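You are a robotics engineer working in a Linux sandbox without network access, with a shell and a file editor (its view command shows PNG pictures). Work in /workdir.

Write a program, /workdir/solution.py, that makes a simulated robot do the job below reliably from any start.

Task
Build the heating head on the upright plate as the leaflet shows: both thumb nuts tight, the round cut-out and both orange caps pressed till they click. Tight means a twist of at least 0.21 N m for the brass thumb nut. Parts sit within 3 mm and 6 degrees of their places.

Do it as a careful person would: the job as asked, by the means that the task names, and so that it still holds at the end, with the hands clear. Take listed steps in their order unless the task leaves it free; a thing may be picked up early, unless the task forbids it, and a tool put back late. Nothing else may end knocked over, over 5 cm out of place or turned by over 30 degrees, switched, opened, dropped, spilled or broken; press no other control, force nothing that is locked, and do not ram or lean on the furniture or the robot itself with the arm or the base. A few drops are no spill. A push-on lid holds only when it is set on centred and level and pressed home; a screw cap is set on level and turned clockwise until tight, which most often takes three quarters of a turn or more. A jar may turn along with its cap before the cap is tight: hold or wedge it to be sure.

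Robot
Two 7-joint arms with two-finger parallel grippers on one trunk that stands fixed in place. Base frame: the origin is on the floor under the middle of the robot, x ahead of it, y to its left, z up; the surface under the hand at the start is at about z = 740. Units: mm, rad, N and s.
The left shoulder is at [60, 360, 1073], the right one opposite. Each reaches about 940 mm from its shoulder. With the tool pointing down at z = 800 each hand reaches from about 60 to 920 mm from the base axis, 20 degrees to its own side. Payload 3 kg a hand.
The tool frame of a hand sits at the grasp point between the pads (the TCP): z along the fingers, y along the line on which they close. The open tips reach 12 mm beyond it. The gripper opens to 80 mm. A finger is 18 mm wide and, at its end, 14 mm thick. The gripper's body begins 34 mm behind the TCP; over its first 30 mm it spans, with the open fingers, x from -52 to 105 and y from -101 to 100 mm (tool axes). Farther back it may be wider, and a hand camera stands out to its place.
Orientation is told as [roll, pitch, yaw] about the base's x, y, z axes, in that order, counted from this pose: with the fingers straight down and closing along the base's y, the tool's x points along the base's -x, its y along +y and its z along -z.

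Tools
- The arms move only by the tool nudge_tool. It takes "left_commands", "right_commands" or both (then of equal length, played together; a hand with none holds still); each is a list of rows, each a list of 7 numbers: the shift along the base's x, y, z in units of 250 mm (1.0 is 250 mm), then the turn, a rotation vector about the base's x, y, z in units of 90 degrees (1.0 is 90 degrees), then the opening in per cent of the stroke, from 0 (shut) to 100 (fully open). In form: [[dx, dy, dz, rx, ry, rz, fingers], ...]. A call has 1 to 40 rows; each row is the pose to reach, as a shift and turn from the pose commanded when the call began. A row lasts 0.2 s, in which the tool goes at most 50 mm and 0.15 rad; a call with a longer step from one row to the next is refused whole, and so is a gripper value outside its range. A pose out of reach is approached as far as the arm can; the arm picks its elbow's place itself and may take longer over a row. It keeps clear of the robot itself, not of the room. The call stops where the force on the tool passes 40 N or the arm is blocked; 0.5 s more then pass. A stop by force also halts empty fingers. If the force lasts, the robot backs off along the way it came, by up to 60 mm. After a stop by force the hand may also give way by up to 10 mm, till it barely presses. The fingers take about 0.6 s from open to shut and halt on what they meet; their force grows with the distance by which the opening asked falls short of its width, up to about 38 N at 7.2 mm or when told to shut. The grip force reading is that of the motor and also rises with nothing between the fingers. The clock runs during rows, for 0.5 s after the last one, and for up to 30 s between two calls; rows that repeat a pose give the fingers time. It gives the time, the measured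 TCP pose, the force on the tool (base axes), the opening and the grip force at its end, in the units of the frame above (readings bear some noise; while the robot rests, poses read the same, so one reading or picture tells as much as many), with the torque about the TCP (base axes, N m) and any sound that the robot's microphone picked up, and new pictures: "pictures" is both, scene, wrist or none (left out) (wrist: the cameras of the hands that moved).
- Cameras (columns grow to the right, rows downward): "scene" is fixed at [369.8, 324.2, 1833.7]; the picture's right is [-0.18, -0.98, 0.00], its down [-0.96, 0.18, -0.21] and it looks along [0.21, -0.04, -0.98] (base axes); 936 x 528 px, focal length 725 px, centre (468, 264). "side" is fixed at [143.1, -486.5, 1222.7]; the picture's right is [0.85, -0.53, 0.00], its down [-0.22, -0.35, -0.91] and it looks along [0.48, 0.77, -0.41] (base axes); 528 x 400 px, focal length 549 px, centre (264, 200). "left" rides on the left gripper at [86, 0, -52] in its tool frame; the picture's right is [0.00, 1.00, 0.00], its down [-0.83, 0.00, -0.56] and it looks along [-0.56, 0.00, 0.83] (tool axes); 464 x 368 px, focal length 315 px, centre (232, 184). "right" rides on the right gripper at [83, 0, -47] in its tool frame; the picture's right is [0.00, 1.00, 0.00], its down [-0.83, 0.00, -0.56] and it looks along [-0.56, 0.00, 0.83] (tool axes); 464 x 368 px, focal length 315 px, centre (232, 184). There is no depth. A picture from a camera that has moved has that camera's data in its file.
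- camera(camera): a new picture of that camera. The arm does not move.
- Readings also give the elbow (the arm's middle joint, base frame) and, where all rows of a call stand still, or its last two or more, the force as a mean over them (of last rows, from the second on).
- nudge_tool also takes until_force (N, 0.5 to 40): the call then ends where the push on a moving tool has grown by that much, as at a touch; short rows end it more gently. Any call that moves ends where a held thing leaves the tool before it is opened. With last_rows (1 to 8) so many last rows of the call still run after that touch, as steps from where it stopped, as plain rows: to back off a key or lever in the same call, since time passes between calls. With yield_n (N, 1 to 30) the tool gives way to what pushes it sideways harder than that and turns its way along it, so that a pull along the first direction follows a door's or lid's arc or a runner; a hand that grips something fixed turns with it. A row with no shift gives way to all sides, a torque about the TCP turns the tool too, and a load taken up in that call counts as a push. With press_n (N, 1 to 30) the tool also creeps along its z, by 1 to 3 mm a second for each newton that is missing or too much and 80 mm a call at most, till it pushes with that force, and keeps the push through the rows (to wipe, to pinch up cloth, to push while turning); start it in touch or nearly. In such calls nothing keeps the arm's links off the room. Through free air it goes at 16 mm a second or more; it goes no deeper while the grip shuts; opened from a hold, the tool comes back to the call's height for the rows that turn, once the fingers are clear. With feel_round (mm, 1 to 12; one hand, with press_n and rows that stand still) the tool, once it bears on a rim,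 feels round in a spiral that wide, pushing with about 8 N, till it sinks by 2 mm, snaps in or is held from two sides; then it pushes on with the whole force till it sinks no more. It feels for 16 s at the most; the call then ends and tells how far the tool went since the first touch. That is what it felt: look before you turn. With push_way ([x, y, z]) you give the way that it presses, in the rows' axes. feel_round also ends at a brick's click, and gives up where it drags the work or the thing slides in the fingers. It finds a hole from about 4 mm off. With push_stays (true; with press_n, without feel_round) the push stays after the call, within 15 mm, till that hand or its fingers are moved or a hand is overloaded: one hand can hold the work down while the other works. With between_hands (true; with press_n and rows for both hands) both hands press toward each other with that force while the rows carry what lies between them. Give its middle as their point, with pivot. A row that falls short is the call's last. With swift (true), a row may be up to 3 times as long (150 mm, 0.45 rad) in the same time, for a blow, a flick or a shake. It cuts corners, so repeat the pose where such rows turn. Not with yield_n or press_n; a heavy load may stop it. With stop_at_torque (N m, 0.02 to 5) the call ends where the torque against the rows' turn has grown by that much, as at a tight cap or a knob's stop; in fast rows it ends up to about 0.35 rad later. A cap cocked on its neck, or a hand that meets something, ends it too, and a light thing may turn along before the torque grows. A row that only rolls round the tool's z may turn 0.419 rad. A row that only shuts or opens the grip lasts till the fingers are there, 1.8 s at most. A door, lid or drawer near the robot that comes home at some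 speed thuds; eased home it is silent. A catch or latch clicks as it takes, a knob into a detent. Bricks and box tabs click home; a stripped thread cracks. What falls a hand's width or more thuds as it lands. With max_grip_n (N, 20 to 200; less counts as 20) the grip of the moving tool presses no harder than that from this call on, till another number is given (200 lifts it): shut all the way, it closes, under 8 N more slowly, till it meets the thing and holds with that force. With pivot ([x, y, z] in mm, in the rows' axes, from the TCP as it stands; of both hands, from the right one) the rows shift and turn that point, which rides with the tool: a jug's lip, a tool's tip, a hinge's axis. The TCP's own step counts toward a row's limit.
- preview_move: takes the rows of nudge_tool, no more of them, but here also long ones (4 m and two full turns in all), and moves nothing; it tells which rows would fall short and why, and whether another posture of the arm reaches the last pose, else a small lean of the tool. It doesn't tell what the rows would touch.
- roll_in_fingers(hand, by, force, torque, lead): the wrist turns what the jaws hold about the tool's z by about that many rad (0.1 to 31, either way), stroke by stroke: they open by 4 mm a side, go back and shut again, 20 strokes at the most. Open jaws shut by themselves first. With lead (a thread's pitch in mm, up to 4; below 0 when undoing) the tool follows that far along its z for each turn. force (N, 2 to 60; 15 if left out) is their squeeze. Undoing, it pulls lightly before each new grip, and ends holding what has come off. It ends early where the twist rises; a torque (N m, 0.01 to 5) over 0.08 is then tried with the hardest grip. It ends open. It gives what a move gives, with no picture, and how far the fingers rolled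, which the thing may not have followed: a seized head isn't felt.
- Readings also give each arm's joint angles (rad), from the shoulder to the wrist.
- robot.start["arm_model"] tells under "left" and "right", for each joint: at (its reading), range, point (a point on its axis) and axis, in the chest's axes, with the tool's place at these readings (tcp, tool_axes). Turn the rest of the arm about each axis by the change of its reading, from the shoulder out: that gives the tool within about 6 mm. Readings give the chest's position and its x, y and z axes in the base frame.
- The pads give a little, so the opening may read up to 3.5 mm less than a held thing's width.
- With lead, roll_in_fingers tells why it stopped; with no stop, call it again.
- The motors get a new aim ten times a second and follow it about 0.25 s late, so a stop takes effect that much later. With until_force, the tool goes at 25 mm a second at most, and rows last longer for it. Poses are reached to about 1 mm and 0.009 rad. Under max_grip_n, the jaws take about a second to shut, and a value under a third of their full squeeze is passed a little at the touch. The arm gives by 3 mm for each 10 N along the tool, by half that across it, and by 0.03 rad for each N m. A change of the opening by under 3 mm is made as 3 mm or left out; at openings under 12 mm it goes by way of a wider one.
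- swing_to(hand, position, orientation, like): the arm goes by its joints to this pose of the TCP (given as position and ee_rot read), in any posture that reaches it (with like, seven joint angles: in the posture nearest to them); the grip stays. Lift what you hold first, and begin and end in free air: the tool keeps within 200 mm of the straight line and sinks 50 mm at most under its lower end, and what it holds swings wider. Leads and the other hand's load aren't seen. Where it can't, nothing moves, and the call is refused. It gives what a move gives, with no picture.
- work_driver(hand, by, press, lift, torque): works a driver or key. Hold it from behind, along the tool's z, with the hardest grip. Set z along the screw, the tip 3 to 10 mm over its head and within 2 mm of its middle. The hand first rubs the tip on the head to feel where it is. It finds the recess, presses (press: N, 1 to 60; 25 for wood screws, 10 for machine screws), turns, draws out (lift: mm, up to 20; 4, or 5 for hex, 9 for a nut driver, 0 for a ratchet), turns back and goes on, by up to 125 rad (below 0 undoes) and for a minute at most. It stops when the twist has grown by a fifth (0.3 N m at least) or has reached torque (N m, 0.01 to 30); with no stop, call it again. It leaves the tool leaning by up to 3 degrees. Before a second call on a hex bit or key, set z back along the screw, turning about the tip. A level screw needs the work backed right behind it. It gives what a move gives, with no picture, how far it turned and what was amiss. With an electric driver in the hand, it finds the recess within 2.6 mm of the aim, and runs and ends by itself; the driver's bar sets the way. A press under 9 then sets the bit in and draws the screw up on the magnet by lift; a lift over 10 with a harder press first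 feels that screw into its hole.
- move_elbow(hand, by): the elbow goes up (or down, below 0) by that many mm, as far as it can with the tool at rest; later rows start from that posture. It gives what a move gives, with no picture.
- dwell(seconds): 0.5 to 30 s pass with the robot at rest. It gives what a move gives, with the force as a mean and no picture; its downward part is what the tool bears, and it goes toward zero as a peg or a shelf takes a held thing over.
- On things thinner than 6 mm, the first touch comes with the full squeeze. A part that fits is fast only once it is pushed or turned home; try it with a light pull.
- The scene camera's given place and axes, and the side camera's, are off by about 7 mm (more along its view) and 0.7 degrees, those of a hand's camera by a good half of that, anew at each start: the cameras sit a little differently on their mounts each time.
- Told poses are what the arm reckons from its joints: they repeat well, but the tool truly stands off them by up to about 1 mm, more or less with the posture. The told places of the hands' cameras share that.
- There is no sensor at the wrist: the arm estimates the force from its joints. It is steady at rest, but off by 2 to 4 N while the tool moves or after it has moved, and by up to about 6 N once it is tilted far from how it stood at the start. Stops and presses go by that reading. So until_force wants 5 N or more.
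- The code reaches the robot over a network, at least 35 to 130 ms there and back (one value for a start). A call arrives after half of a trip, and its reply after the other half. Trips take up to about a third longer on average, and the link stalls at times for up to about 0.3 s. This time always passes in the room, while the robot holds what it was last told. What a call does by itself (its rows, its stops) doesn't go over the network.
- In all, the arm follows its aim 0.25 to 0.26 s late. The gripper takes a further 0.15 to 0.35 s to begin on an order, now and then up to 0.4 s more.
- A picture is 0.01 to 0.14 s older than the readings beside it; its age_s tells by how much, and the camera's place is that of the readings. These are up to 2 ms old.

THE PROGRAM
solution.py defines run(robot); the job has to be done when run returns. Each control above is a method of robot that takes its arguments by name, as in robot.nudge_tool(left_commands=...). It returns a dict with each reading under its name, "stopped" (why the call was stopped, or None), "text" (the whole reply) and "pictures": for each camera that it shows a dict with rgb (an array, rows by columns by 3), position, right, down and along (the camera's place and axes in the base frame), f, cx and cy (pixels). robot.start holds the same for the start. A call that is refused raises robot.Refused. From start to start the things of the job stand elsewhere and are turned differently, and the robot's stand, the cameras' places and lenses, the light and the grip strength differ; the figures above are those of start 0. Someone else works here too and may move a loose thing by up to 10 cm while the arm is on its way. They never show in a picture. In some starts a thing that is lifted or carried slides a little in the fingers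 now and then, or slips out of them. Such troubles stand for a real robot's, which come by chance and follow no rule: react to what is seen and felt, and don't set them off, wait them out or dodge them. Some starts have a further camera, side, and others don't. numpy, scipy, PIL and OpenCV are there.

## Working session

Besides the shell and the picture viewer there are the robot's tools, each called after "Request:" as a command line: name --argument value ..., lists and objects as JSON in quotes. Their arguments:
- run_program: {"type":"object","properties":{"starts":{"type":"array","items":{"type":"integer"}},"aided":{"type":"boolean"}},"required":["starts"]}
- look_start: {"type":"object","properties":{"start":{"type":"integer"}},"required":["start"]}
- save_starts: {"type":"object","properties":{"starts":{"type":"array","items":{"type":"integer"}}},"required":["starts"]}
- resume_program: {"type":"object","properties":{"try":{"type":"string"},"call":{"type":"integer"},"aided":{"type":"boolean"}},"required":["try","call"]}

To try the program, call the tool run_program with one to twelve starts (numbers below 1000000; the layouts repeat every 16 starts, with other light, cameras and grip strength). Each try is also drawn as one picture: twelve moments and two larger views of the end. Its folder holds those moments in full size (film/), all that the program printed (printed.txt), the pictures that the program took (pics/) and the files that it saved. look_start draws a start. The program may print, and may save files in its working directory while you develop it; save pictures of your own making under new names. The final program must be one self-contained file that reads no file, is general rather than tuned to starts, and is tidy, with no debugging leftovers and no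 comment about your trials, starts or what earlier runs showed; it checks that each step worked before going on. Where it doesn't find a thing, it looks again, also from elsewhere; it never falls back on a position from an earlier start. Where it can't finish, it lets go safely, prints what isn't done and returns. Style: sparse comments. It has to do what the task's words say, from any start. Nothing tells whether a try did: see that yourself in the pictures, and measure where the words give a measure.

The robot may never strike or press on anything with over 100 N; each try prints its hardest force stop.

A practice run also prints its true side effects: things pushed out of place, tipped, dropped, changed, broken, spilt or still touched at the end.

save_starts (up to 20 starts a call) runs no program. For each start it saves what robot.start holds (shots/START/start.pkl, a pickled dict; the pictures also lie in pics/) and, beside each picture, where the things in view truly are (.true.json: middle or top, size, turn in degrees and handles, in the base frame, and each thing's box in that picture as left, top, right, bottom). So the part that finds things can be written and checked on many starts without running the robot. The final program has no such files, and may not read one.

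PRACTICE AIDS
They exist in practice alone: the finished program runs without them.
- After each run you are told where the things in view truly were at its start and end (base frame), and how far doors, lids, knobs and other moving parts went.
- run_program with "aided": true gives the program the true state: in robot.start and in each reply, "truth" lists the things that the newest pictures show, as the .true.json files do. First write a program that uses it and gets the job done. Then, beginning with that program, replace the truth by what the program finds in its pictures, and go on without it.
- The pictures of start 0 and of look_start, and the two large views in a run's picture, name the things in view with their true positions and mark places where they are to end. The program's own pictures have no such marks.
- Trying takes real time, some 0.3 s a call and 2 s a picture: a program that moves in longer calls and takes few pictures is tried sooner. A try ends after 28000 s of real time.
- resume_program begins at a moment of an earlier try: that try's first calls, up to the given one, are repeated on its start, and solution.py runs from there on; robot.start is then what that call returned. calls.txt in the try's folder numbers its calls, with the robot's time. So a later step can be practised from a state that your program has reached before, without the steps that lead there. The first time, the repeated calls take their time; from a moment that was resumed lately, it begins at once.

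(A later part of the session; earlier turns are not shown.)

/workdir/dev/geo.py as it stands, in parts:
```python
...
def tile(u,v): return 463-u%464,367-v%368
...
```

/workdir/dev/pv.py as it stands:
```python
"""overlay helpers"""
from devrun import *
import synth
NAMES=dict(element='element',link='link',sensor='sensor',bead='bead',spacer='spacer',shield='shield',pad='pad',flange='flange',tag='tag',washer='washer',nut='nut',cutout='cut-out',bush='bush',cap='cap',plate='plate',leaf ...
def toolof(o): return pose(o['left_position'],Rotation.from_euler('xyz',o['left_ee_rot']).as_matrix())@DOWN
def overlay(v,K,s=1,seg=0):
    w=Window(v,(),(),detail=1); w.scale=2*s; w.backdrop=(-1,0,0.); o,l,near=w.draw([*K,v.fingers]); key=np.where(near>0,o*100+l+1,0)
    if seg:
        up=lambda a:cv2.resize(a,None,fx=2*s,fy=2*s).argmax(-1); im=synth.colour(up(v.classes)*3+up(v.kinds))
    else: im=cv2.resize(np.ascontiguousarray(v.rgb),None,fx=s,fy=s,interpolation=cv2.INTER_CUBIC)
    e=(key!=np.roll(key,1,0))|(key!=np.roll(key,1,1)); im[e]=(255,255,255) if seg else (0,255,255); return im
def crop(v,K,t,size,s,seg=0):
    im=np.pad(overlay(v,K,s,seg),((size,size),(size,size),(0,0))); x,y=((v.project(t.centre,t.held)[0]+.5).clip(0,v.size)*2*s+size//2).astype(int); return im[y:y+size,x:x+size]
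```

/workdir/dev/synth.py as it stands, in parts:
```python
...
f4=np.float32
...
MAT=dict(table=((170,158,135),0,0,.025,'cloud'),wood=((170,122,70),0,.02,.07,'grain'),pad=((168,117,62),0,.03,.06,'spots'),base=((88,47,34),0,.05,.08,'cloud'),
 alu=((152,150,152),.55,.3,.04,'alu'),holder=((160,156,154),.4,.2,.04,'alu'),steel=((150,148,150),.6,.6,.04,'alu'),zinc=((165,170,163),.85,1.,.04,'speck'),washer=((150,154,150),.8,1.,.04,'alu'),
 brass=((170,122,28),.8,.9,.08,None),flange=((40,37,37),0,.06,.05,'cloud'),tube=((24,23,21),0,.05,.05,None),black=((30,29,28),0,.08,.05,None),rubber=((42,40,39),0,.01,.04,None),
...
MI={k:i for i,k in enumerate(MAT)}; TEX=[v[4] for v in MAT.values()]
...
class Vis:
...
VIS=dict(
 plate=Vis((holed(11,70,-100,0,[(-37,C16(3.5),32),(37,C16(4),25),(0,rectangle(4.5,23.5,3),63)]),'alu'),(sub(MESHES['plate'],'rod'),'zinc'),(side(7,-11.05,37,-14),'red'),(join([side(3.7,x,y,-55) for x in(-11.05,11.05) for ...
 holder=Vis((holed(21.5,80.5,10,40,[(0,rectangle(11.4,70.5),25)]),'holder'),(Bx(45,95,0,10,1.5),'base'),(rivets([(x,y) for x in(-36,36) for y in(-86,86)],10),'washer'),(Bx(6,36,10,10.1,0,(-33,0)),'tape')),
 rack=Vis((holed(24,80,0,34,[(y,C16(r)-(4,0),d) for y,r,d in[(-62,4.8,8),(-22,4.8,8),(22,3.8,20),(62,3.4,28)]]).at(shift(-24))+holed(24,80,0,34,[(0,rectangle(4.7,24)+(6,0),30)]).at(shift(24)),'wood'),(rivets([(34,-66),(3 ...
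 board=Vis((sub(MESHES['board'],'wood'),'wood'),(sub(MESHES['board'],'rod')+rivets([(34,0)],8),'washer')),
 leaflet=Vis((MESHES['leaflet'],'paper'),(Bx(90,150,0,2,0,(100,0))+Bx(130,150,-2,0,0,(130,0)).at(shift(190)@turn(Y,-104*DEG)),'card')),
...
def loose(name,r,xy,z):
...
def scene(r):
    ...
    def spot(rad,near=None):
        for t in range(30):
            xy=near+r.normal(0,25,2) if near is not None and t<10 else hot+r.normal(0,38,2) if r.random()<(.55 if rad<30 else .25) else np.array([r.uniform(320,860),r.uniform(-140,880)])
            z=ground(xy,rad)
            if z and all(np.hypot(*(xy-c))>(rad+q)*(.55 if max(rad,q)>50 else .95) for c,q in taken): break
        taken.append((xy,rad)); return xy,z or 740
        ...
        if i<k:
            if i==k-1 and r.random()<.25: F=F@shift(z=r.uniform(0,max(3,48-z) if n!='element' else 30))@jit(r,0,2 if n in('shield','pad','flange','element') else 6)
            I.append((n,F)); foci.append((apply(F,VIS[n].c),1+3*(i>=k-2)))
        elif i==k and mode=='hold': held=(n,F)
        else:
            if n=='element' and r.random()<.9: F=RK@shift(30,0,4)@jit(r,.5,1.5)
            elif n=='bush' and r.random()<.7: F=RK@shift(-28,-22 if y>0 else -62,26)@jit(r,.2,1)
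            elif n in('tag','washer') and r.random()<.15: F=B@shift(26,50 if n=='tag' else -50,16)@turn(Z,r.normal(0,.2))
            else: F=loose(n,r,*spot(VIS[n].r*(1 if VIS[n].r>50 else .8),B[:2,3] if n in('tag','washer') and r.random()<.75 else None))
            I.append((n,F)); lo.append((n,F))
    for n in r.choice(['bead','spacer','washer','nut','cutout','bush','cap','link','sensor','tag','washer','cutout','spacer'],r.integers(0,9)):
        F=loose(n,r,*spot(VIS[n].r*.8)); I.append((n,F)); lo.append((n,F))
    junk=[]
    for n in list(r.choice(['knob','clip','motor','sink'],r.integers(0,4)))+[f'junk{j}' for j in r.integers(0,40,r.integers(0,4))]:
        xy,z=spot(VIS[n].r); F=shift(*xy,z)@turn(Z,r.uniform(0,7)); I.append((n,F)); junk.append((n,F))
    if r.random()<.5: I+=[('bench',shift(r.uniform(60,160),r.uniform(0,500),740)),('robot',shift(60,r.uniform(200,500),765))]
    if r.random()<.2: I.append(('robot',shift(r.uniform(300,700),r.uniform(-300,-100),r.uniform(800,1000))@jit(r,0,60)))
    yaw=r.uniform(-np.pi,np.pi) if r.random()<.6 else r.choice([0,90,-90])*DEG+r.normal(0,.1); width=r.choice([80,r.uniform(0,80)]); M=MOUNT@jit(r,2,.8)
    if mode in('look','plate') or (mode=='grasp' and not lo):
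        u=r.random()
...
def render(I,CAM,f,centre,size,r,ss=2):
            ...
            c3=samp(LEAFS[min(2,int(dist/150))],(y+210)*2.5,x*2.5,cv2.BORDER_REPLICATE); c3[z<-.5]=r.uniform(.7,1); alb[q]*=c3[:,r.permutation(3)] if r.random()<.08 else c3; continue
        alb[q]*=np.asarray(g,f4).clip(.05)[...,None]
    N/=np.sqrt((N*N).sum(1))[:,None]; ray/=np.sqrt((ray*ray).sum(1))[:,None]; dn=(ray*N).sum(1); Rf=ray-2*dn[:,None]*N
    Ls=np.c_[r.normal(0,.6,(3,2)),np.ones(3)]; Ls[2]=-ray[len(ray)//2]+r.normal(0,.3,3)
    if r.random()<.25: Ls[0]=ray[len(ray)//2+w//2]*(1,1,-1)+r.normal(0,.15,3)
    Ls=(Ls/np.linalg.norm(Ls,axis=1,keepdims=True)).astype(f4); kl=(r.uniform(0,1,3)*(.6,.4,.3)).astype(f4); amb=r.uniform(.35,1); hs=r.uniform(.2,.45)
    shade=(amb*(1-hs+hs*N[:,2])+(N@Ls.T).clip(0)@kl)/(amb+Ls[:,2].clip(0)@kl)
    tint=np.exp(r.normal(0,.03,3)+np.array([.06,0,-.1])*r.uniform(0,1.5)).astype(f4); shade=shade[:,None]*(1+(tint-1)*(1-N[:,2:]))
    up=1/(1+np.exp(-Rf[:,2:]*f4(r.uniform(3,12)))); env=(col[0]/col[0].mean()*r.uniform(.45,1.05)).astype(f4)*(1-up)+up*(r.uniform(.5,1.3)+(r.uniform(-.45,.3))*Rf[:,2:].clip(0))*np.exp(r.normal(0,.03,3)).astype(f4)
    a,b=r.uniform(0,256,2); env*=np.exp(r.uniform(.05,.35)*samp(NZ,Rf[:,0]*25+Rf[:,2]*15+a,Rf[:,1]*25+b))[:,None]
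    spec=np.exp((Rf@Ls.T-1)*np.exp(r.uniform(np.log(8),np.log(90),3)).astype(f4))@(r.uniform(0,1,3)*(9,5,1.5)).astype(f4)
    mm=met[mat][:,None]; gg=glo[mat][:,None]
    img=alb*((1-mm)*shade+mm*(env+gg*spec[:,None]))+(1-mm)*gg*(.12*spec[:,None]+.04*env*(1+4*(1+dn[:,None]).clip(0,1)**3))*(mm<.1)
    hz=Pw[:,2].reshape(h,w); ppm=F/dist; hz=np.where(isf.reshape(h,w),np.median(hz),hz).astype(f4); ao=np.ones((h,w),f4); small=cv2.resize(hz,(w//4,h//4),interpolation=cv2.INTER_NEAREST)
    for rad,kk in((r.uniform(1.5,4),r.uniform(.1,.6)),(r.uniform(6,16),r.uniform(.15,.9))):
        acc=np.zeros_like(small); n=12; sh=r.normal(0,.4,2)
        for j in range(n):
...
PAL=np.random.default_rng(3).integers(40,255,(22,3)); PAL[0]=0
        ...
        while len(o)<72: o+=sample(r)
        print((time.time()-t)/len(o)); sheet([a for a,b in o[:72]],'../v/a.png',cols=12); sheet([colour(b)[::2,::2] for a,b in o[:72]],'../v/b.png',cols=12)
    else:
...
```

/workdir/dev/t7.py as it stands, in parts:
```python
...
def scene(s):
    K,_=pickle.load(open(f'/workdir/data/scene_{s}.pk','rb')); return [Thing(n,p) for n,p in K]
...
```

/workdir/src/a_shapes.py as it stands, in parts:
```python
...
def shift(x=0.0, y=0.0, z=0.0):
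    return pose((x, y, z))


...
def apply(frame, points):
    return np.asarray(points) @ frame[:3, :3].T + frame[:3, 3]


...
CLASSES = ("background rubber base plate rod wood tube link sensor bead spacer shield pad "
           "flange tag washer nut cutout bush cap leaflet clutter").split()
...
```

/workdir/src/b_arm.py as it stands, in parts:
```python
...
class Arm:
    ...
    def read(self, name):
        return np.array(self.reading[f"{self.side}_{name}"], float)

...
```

View /workdir/v/a.png

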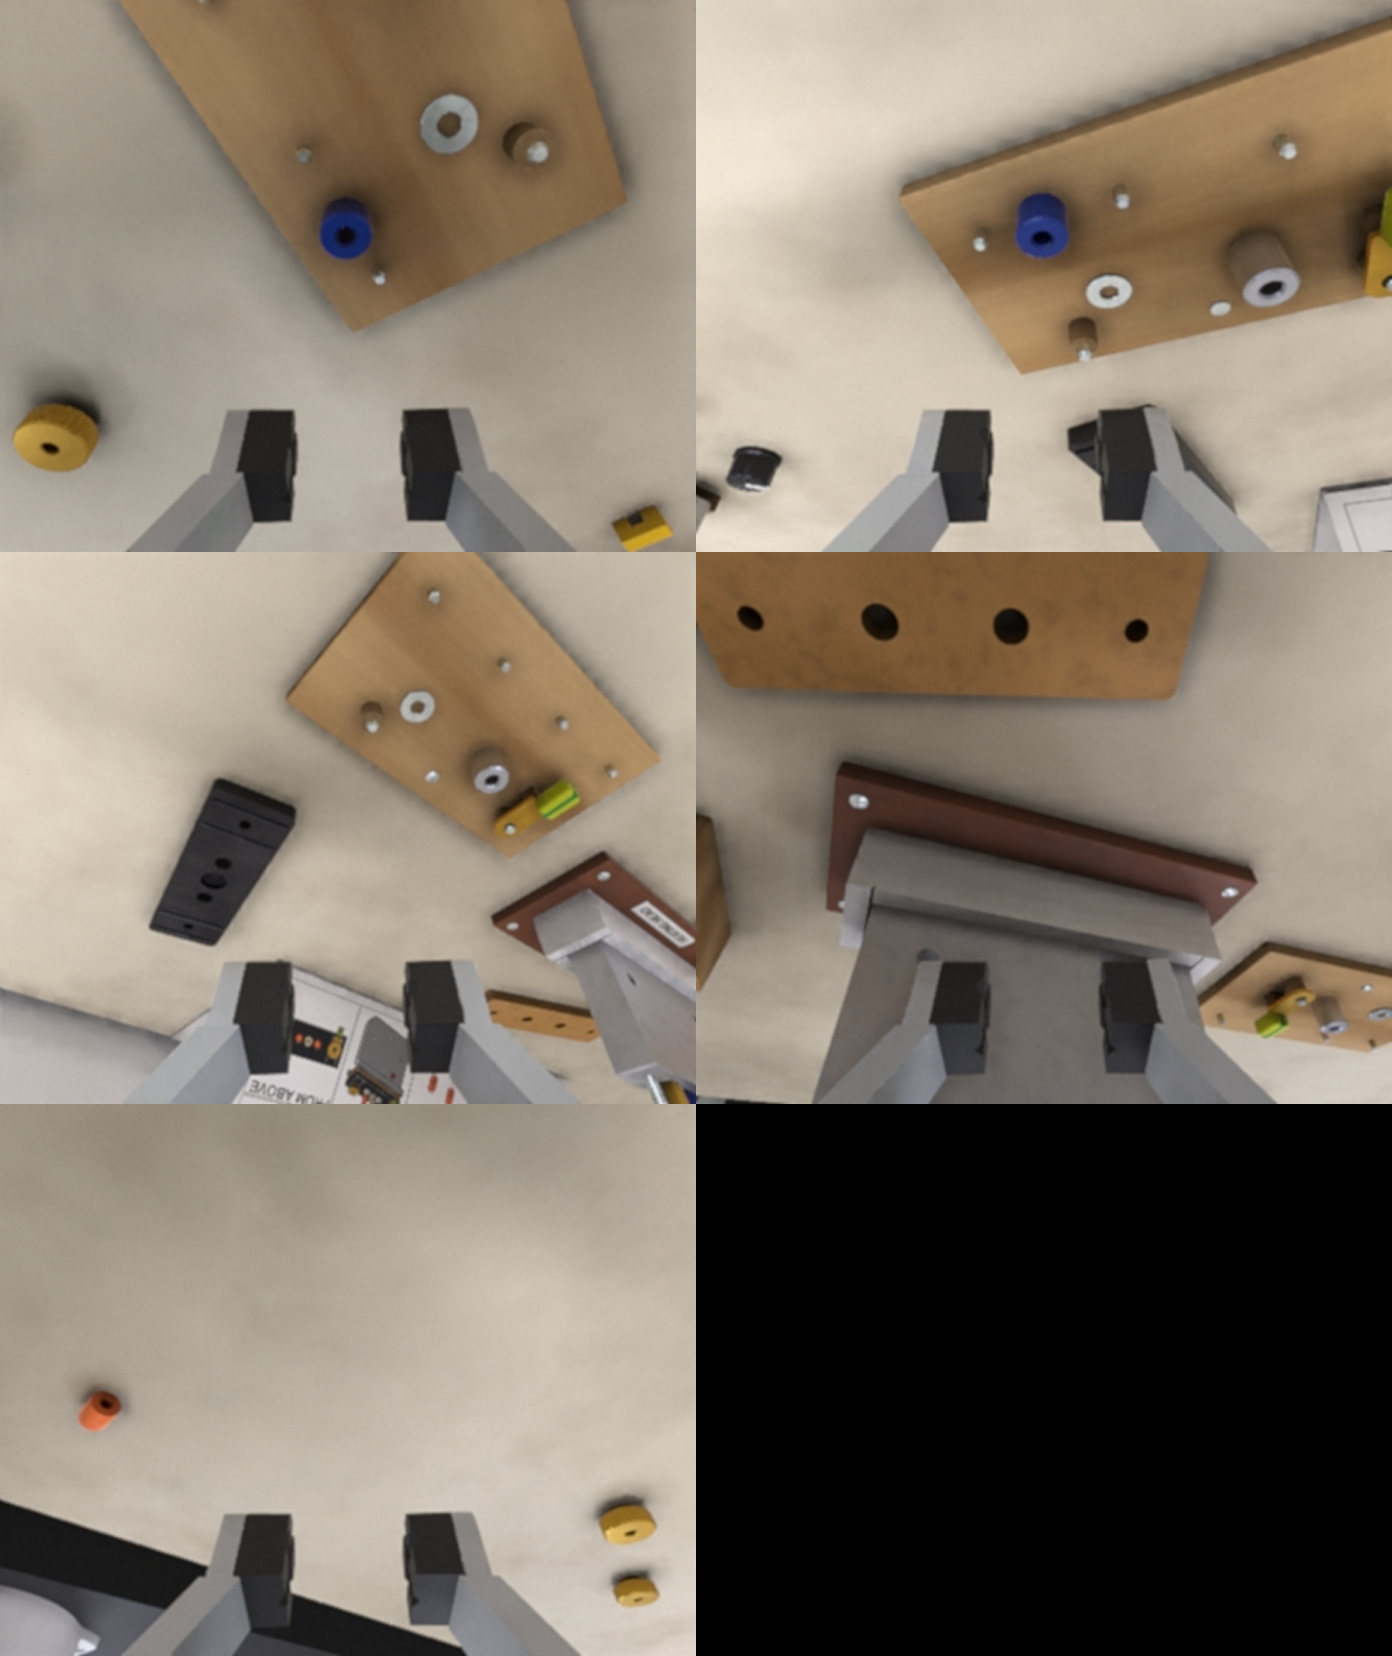

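```bash
cd /workdir/dev; ls ../data | grep syn | wc -l; ls -lat ../data/syn* | head -3; python3 - <<'E'
s=open('synth.py').read()
old="env=(col[0]/col[0].mean()*r.uniform(.45,1.05)).astype(f4)*(1-up)+"
new="""env=gcol*f4(r.uniform(.45,1.05)/col[0].mean())*(1-up)+"""
assert old in s
s=s.replace(old,new)
old="    up=1/(1+np.exp(-Rf[:,2:]*f4(r.uniform(3,12))));"
new="""    gcol=np.tile(col[0].astype(f4),(w*h,1)); q=np.flatnonzero((met[mat]>0)&(Rf[:,2]<0)); mix=r.uniform(.55,1); soft=r.uniform(3,15)
    for n,A,Q in I:
        if n in('rack','board','holder') and len(q):
            hx,hy,z,m=dict(rack=(48,80,774,'wood'),board=(48,84,748,'wood'),holder=(45,95,750,'base'))[n]; t=(z-Pw[q,2])/np.minimum(Rf[q,2],-.05)
            e=np.abs(apply(inverse(A),Pw[q]+Rf[q]*t[:,None])[:,:2])-(hx,hy); k=(mix*(t>0)*(.5-e.max(1)/soft/2).clip(0,1))[:,None].astype(f4); gcol[q]=gcol[q]*(1-k)+k*col[MI[m]]
"""+old
assert old in s
s=s.replace(old,new)
old="B[:2,3] if n in('tag','washer') and r.random()<.75 else None))"
new="B[:2,3] if r.random()<(.75 if n in('tag','washer') else .12) else None))"
assert old in s; s=s.replace(old,new)
old="        F=loose(n,r,*spot(VIS[n].r*.8)); I.append"
new="        F=loose(n,r,*spot(VIS[n].r*.8,[B,B,RK,P@shift(r.choice([-33,33]))][r.integers(4)][:2,3]+r.normal(0,(5,30)) if r.random()<.35 else None)); I.append"
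assert old in s; s=s.replace(old,new)
s=s.replace("steel=((150,148,150),.6,.6,.04,'alu')","steel=((150,148,150),.7,.6,.04,'alu')")
open('synth.py','w').write(s)
E
python3 synth.py show 5; cat /tmp/gen.log | tail -3
```

```text
85
-rw-r--r-- 1 agent agent 11971392 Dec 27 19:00 ../data/syn_12_44.pkl
-rw-r--r-- 1 agent agent 11780601 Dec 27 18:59 ../data/syn_12_43.pkl
-rw-r--r-- 1 agent agent 11787692 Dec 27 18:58 ../data/syn_12_42.pkl
0.039362589518229164
031_start115 2034 112s
031_start119 2123 146s
031_start123 2182 183s
```

View /workdir/v/a.png

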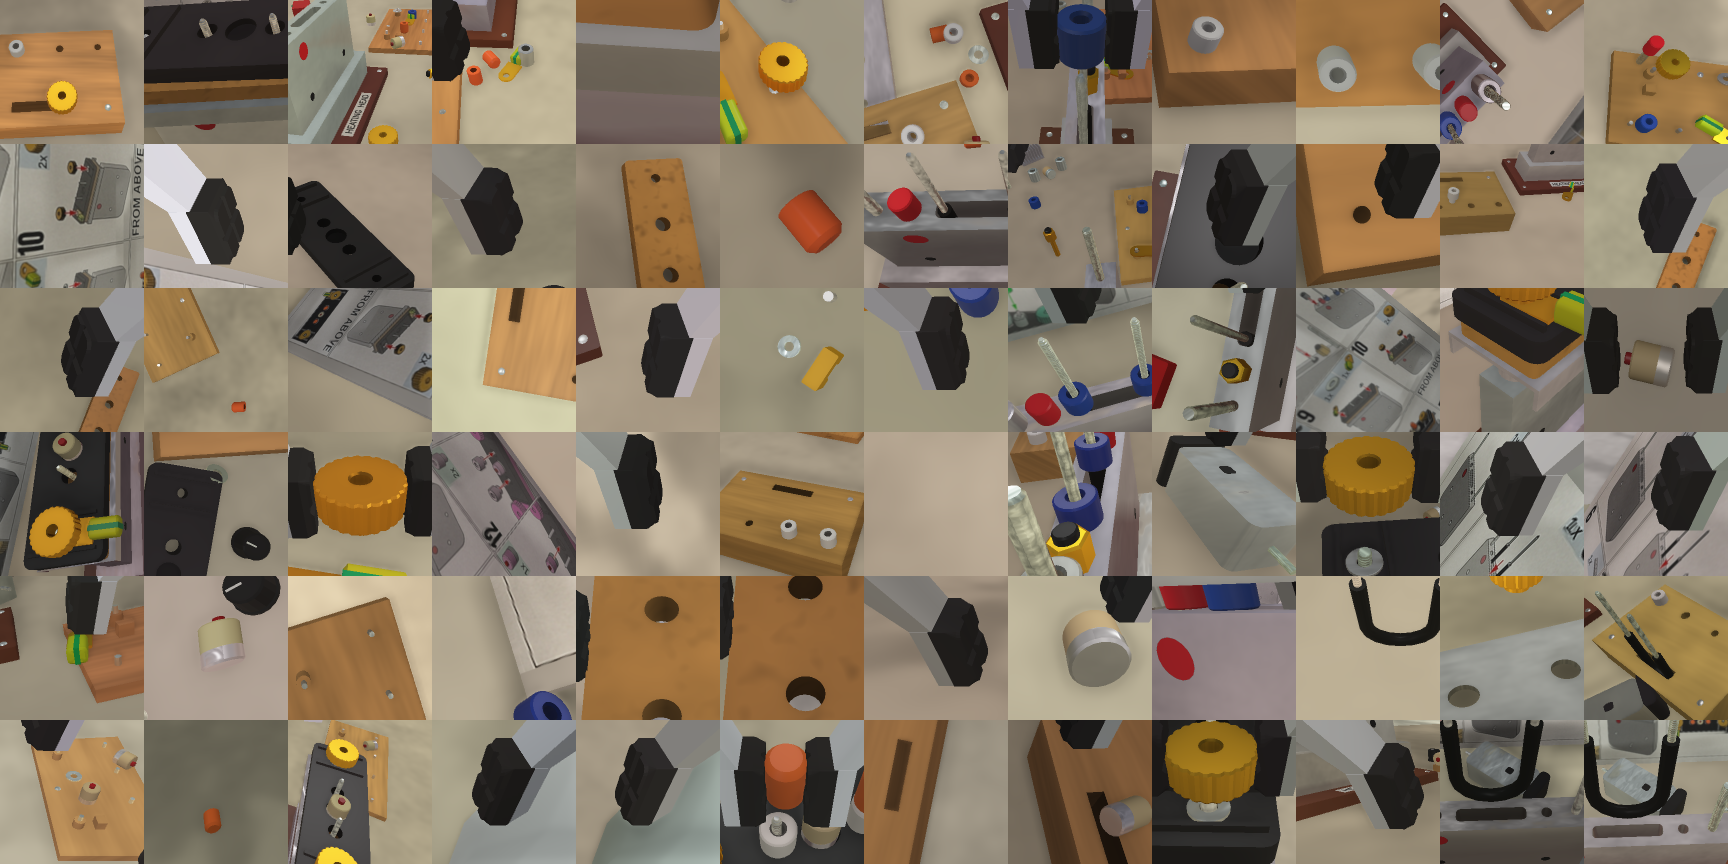

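```bash
cd /workdir/dev; nohup python3 synth.py gen 21 16 > /tmp/syn.log 2>&1 &
cd /workdir/dev; cat ed.py; cat t7.py; cat fake.py | head -120; sed -n 1,60p ../runs/034_start128*/calls.log | cut -c1-200 | tail -5; grep -n "#" ../runs/034_start128*/calls.log | cut -c1-230 | tail -60
```

```text
def sub(f,a,b):
    import glob
    f=glob.glob(f'/workdir/src/{f}*')[0] if len(f)==1 else f
    s=open(f).read(); assert s.count(a)==1,(f,a,s.count(a)); open(f,'w').write(s.replace(a,b))
from pv import *
st=pickle.load(open('/workdir/shots/0/start.pkl','rb'))
KN=Kinematics(st['arm_model']['left'],pose(st['chest position'],np.transpose(st['chest axes'])))
ORDER=[('element',0,-61),('link',37,-22),('sensor',-37,-30),('bead',19,3),('bead',-19,3),('spacer',56,0),('spacer',-56,0),('shield',0,8),('pad',0,20),('flange',0,30),('tag',56,40),('washer',-56,40),
 ('nut',56,42),('nut',-56,42),('cutout',0,36),('bush',19,32),('bush',-19,32),('cap',19,52),('cap',-19,52)]
def ypr(T): return np.round(Rotation.from_matrix(T[:3,:3]@DOWN[:3,:3]).as_euler('ZXY',degrees=True)[[0,2,1]]).astype(int)
def scene(s):
    K,_=pickle.load(open(f'/workdir/data/scene_{s}.pk','rb')); return [Thing(n,p) for n,p in K]
if __name__=='__main__':
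  for s in eval(sys.argv[1]):
    K=scene(s); P=[t for t in K if t.name=='stand'][0].pose@shift(z=PLATE_HEIGHT); done=[]; out=[]; t0=time.process_time()
    for n,y,z in ORDER:
        c=[t for t in K if t.name==n and t not in done]
        if not c: continue
        t=c[0]; te=Terrain([o for o in K if o is not t]); g=plan_grasp(t,te,KN)
        if not g:
            d=plan_drag(t,te,KN); out.append(f'{n}:NONE{np.round(t.centre).astype(int)}'+(f'drag{ypr(d[0])}{(d[-1]-d[0])[:2,3].round()}' if d is not None else ''))
        else:
            H=inverse(g.tool)@t.pose; p=righting_pitch(n,H)/DEG
            if g.cost>(11 if n in('cap','cutout') else 3): out.append(f'{n}:{g.cost:.1f}{ypr(g.tool)}sw{SWIVELS[np.argmin([strain(g.tool[None],te,KN,x)[0] for x in SWIVELS])]}'+(f'rp{p:.0f}' if g.firm else 'loose'))
        t.pose=P@shift(0,y,z); done.append(t)
    print(s,f'{time.process_time()-t0:.0f}s',' '.join(out),flush=True)
"""kinematic stand-in for the simulator (perfect labels), to test the logic offline: fake.py SCENE [slip names]"""
from devrun import *
ST=pickle.load(open('/workdir/shots/0/start.pkl','rb'))
class Fake:
    class Refused(Exception): pass
    def __init__(s,scene,slips=(),seed=0):
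        K,_=pickle.load(open(f'/workdir/data/scene_{scene}.pk','rb')); s.K=[Thing(n,p) for n,p in K]; s.slips=list(slips); s.r=np.random.default_rng(seed)
        s.kin=Kinematics(ST['arm_model']['left'],pose(ST['chest position'],np.transpose(ST['chest axes'])))
        s.P=[t for t in s.K if t.name=='stand'][0].pose@shift(z=PLATE_HEIGHT); s.start=dict(ST); s.T=Arm(s,'left').pose; s.w=80.; s.held=None; s.t=0; s.turned={}; s.hits=[]
        s.mount=Camera(ST['pictures']['left'],s.T); s.told=s.mount.pose; s.mount.move(np.array([1.5,-2,1,.005,-.008,.004])); J.segment=s.segment; s.carried=0
    def segment(s,rgb): return s.maps.pop(0)
    maps=[]
    def camera(s,camera):
        v=View.__new__(View); v.focal=157.5; v.centre=np.array([115.5,91.5]); v.size=np.array([232,184]); v.tool=s.T; v.mount=s.mount; v.fingers=Thing('f',np.eye(4),True,fingers(s.w))
        w=Window(v,(),(),detail=1); w.scale=2; w.backdrop=(-1,0,0.); l=w.draw(s.K+[v.fingers])[1]
        soft=lambda a,n:(cv2.GaussianBlur(cv2.resize(np.eye(n,dtype='f4')[a],(232,184),interpolation=cv2.INTER_AREA),(0,0),.4)*255).astype('u1')
        if s.t>5: s.maps.append([soft(l//3,22),soft(l%3,3)])
        s.t+=2; C=s.T@s.told
        return dict(pictures=dict(left=dict(rgb=np.full((8,8,3),128,'u1'),f=315,cx=232,cy=184,position=C[:3,3],right=C[:3,0],down=C[:3,1],along=C[:3,2])))
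    def reply(s,stopped=None,tz=0,fz=0,**k):
        q,room=s.kin.solve(s.T,s.sw)
        if room[0]<0.02: s.hits.append(f'IK{s.T[:3,3]}')
        return dict(stopped=stopped,text=str(k or ''),t=s.t,left_position=s.T[:3,3].copy(),left_ee_rot=Rotation.from_matrix(s.T[:3,:3]@DOWN[:3,:3]).as_euler('xyz'),left_width=s.w,left_wrist_force=[0,0,fz],left_wrist_torque=[0,0,tz],**{'left_joint angles':q[0]},**k)
    sw=0.
    def swing_to(s,**k): s.sw=k['like'][2]; return s.reply()
    def roll_in_fingers(s,by,**k):
        t=s.held; a=s.turned[id(t)]=s.turned.get(id(t),0)+by; s.T=pose(s.T[:3,3])@turn(Z,-by)@pose(rotation=s.T[:3,:3]); s.drop(t); s.w=41.6
        return s.reply('rose to the torque' if a>30 else None)
    def drop(s,t):
        t.pose=s.T@t.pose; t.held=False; s.held=None; L=inverse(s.P)@t.pose
        for st in STEPS:
            if st.name==t.name and norm((L[:3,3]-st.seat)[:2])<2.5 and L[2,3]<st.entry+1: t.pose=s.P@pose(st.seat)@turn(Z,heading(L[:3,0])); t.err=L[:3,3]-st.seat; return
        rack=[k for k in s.K if k.name=='rack'][0]
        if t.name in RACK_STEPS and norm(((inverse(rack.pose)@t.pose)[:3,3]-RACK_STEPS[t.name].seat)[:2])<2.5: t.pose=rack.pose@pose(RACK_STEPS[t.name].seat)@turn(Z,heading(t.pose[:3,0])); return
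        a=t.pose[:3,2]; goal=Z*np.sign(a[2]) if (abs(a[2])>.9 and t.name not in RACK_STEPS) or t.name in('shield','pad','flange','tag','washer') else unit(a*(1,1,0)+(1e-3,0,0))
        t.move(np.r_[0,0,0,unit(np.cross(a,goal))*angle_between(a,goal)])
        te=Terrain([k for k in s.K if k is not t]); t.pose=raised(t.pose,te.sink(t.mesh.triangles.reshape(-1,3),0))
    def nudge_tool(s,left_commands=None,right_commands=None,**o):
        s.t+=4
        if right_commands: return dict(ST,stopped=None,right_position=PARKED[:3,3],right_ee_rot=[0,0,0])
        T0=s.T; want=left_commands[-1][6]*.8; k={}; tz=fz=0; te=Terrain([t for t in s.K if not t.held]); path=[]; s.t+=.2*len(left_commands)-3.5
        for row in left_commands:
            T=pose(T0[:3,3]+np.array(row[:3])*250,spin(np.array(row[3:6])*np.pi/2)@T0[:3,:3]); g=gap(s.T,T); assert g[0]<=50 and (g[1]<=.15 or g[1]<.42 and abs(s.T[:3,2]@T[:3,2])>.98),g
            t=s.held
            if t:
                L=inverse(s.P)@T@t.pose
                if t.name=='nut' and norm(np.abs(L[:2,3])-(0,56))<2 and L[2,3]<47.2:
                    a=s.turned[id(t)]=s.turned.get(id(t),0)+g[1]; tz=.3*(a>30)
                    if 'until_force' in o: s.T=raised(T,47-L[2,3]); return s.reply('force')
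                if t.name in('cap','cutout') and abs(L[0,3])<2 and 30<L[2,3]<dict(cap=53,cutout=36.6)[t.name]: k['heard']='snap'
                s.carried+=g[0]
                if t.name in s.slips and s.carried>90:
                    s.slips.remove(t.name); s.T=T; t.pose=shift(*s.r.normal(size=2)*25)@t.pose; s.drop(t); s.w=0; return s.reply('left the tool')
            if 'press_n' in o and s.w==0:
                t=min((t for t in s.K if t.name in HOLDS),key=lambda t:norm(t.centre-T[:3,3])/t.shape.radius); t.pose=pose(T[:3,3]-s.T[:3,3])@t.pose
            s.T=T; path.append(T)
            if 'until_force' in o and not t and s.w==0 and te.hand_lift(T[None],0,0,0,0)[0]>0: return s.reply('force')
        if g[0]>.5:
            h=te.hand_lift(np.array(path),max(s.w,want*(not s.held)),0,0,0).max()
            if h>1.8: s.hits.append(f'{s.t:.0f}s hit {h:.1f} {s.T[:3,3]}')
        if s.held and want>s.w: s.drop(s.held)
        if not s.held and want==0 and s.w>0:
            for t in s.K:
                if t.name in HOLDS:
                    p=apply(inverse(s.T),np.vstack([t.mesh.triangles.reshape(-1,3),t.centre,apply(t.pose,surface(*t.shape.corners[[0,-1]],2))[:9999*(t.name in LARGE+('tag',))]])); p=p[(np.abs(p[:,0])<9)&(p[:,2]<13)&(p[:,2]>-12)&(np.abs(p[:,1])<s.w/2+1)]
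                    if len(p)>2:
                        H=inverse(s.T)@t.pose; Q=squared_up(t.name,H); firm=gap(H,Q)[1]<.35; t.pose=Q if firm else H; t.held=True; s.held=t; s.w=HOLDS[t.name].width-1.2 if firm else np.ptp(p[:,1]); s.carried=0; break
        if not s.held: s.w=want
        return s.reply(None,tz,fz,**k)
if __name__=='__main__':
    os.makedirs(f'/workdir/runs/F{sys.argv[1]}',exist_ok=True); os.chdir(f'/workdir/runs/F{sys.argv[1]}')
    F=Fake(int(sys.argv[1]),sys.argv[2:]); go(F)
    print('placed',sum(hasattr(t,'err') for t in F.K),'of',sum(t.name in HOLDS for t in F.K),'worst',max([norm(t.err[:2]) for t in F.K if hasattr(t,'err')]+[0]),F.hits[:6],'mem',resource.getrusage(resource.RUSAGE_SELF).ru_maxrss//1024)
56 t=92 l 2r d=(-0.1 0.1 -0.0) g=40.0  -> (662.5 328.5 969.4) rot(0.000 -0.169 -1.743) F(0.3 -0.1 0.2) w=40.0 tz=0.04 
57 camera left
58 t=96 l 14r d=(25.1 -28.3 -0.1) g=40.0  -> (687.5 301.0 969.0) rot(-0.003 -0.178 -3.140) F(2.3 -0.6 0.0) w=40.0 tz=-0.12 
59 t=98 l 2r d=(-0.0 -0.1 0.0) g=40.0  -> (687.4 300.8 968.8) rot(-0.003 -0.178 -3.138) F(1.9 -0.3 -0.1) w=40.0 tz=-0.11 
60 camera left
321:# DRAG spacer:0.86[766.7 266.9 748.9]
322:# SETBACK drag there is no room to take the spacer
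330:# review [252, 255] - cap:0.36[833.6 346.  796.5]t90 spacer:0.86[766.7 266.9 748.9] + spacer:0.85[766.8 267.  748.8] err[-0.2 -0.  -0.2]
336:# seize spacer:0.85[766.9 266.9 748.2] [-167, 30, -22] open 31 cost 26.7 firm False corr [0.1, -0.07, -0.62]
341:# SETBACK seize the fingers missed the spacer
351:# review [270, 273] - spacer:0.85[766.9 266.9 748.2] + spacer:0.82[782.8 279.7 748.8] err[-0.2  0.7 -0.2]
352:# DRAG spacer:0.82[782.8 279.7 748.8]
353:# SETBACK drag there is no room to take the spacer
361:# review [277, 280] - spacer:0.82[782.8 279.7 748.8] + spacer:0.85[782.4 279.6 748.9] err[-0.6  0.6 -0.1]
362:# DRAG spacer:0.85[782.4 279.6 748.9]
363:# SETBACK drag there is no room to take the spacer
371:# review [284, 287] - spacer:0.85[782.4 279.6 748.9] + spacer:0.84[782.6 279.6 748.9] err[-0.4  0.6 -0.1]
372:# DRAG spacer:0.84[782.6 279.6 748.9]
373:# SETBACK drag there is no room to take the spacer
381:# review [291, 294] - spacer:0.84[782.6 279.6 748.9] + spacer:0.84[782.6 279.8 748.9] err[-0.4  0.8 -0.1] cap:0.37[824.6 356.6 794.5]t90
382:# DRAG spacer:0.84[782.6 279.8 748.9]
383:# SETBACK drag there is no room to take the spacer
391:# review [298, 301] - spacer:0.84[782.6 279.8 748.9] cap:0.37[824.6 356.6 794.5]t90 + spacer:0.85[782.4 279.8 748.9] err[-0.6  0.8 -0.1]
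392:# DRAG spacer:0.85[782.4 279.8 748.9]
393:# SETBACK drag there is no room to take the spacer
401:# review [305, 308] - spacer:0.85[782.4 279.8 748.9] + spacer:0.86[782.6 279.6 748.9] err[-0.4  0.6 -0.1]
402:# DRAG spacer:0.86[782.6 279.6 748.9]
403:# SETBACK drag there is no room to take the spacer
411:# review [312, 315] - spacer:0.86[782.6 279.6 748.9] + spacer:0.85[782.5 279.7 748.9] err[-0.5  0.7 -0.1]
412:# DRAG spacer:0.85[782.5 279.7 748.9]
413:# SETBACK drag there is no room to take the spacer
421:# review [319, 322] - spacer:0.85[782.5 279.7 748.9] + spacer:0.82[782.5 279.8 748.9] err[-0.5  0.8 -0.1]
422:# DRAG spacer:0.82[782.5 279.8 748.9]
423:# SETBACK drag there is no room to take the spacer
431:# review [326, 329] - spacer:0.82[782.5 279.8 748.9] + spacer:0.86[782.5 279.9 748.9] err[-0.5  0.9 -0.1] cap:0.37[825.9 357.5 794.5]t90
432:# DRAG spacer:0.86[782.5 279.9 748.9]
433:# SETBACK drag there is no room to take the spacer
441:# review [333, 336] - spacer:0.86[782.5 279.9 748.9] + spacer:0.85[782.7 279.9 748.9] err[-0.3  0.9 -0.1]
442:# DRAG spacer:0.85[782.7 279.9 748.9]
443:# SETBACK drag there is no room to take the spacer
451:# review [340, 343] - spacer:0.85[782.7 279.9 748.9] + spacer:0.84[782.5 279.7 748.9] err[-0.5  0.7 -0.1]
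452:# DRAG spacer:0.84[782.5 279.7 748.9]
453:# SETBACK drag there is no room to take the spacer
461:# review [347, 350] - spacer:0.84[782.5 279.7 748.9] + spacer:0.83[782.7 279.7 748.9] err[-0.3  0.7 -0.1]
462:# DRAG spacer:0.83[782.7 279.7 748.9]
463:# SETBACK drag there is no room to take the spacer
471:# review [354, 357] - spacer:0.83[782.7 279.7 748.9] + spacer:0.85[782.4 279.8 748.8] err[-0.6  0.8 -0.2]
472:# DRAG spacer:0.85[782.4 279.8 748.8]
473:# SETBACK drag there is no room to take the spacer
481:# review [361, 364] - spacer:0.85[782.4 279.8 748.8] + spacer:0.84[782.7 279.7 748.9] err[-0.3  0.7 -0.1]
482:# DRAG spacer:0.84[782.7 279.7 748.9]
483:# SETBACK drag there is no room to take the spacer
491:# review [368, 371] - spacer:0.84[782.7 279.7 748.9] + spacer:0.85[782.9 280.  748.9] err[-0.1  1.  -0.1]
492:# DRAG spacer:0.85[782.9 280.  748.9]
493:# SETBACK drag there is no room to take the spacer
501:# review [375, 378] - spacer:0.85[782.9 280.  748.9] + spacer:0.84[782.6 279.8 748.9] err[-0.4  0.8 -0.1]
502:# DRAG spacer:0.84[782.6 279.8 748.9]
503:# SETBACK drag there is no room to take the spacer
511:# review [382, 385] - spacer:0.84[782.6 279.8 748.9] + spacer:0.82[782.6 279.7 748.9] err[-0.4  0.7 -0.1]
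512:# DRAG spacer:0.82[782.6 279.7 748.9]
513:# SETBACK drag there is no room to take the spacer
521:# review [389, 392] - spacer:0.82[782.6 279.7 748.9] + spacer:0.85[782.5 279.7 748.9] err[-0.5  0.7 -0.1]
522:# DRAG spacer:0.85[782.5 279.7 748.9]
523:# SETBACK drag there is no room to take the spacer
527:# Traceback (most recent call last):
```

```bash
cd /workdir/dev; python3 - <<'E'
from t7 import *
im=np.full((760,1250,3),255,'u1')
def px(p): return (int(1020-p[1]),int(1000-p[0]))
import synth
for s in range(16,32):
    K=scene(s)
    for t in K:
        P=apply(t.pose,t.shape.corners)
        if t.name in FIXTURES:
            cv2.polylines(im,[cv2.convexHull(np.array([px(p) for p in P]))],True,(200,200,200),1)
for s in range(16,32):
    for t in scene(s):
        if t.name not in FIXTURES:
            cv2.putText(im,t.name[:2]+str(s-16),px(t.centre),0,.33,[int(.7*x) for x in synth.PAL[CLASSES.index('tube' if t.name=='element' else t.name)][::-1]],1,cv2.LINE_AA)
for x in range(300,1000,100): cv2.putText(im,str(x),(0,1000-x),0,.4,(0,0,0))
for y in range(-200,1000,100): cv2.putText(im,str(y),(1020-y,755),0,.4,(0,0,0))
cv2.imwrite('../v/a.png',im)
E
```

```text
(no output)
```

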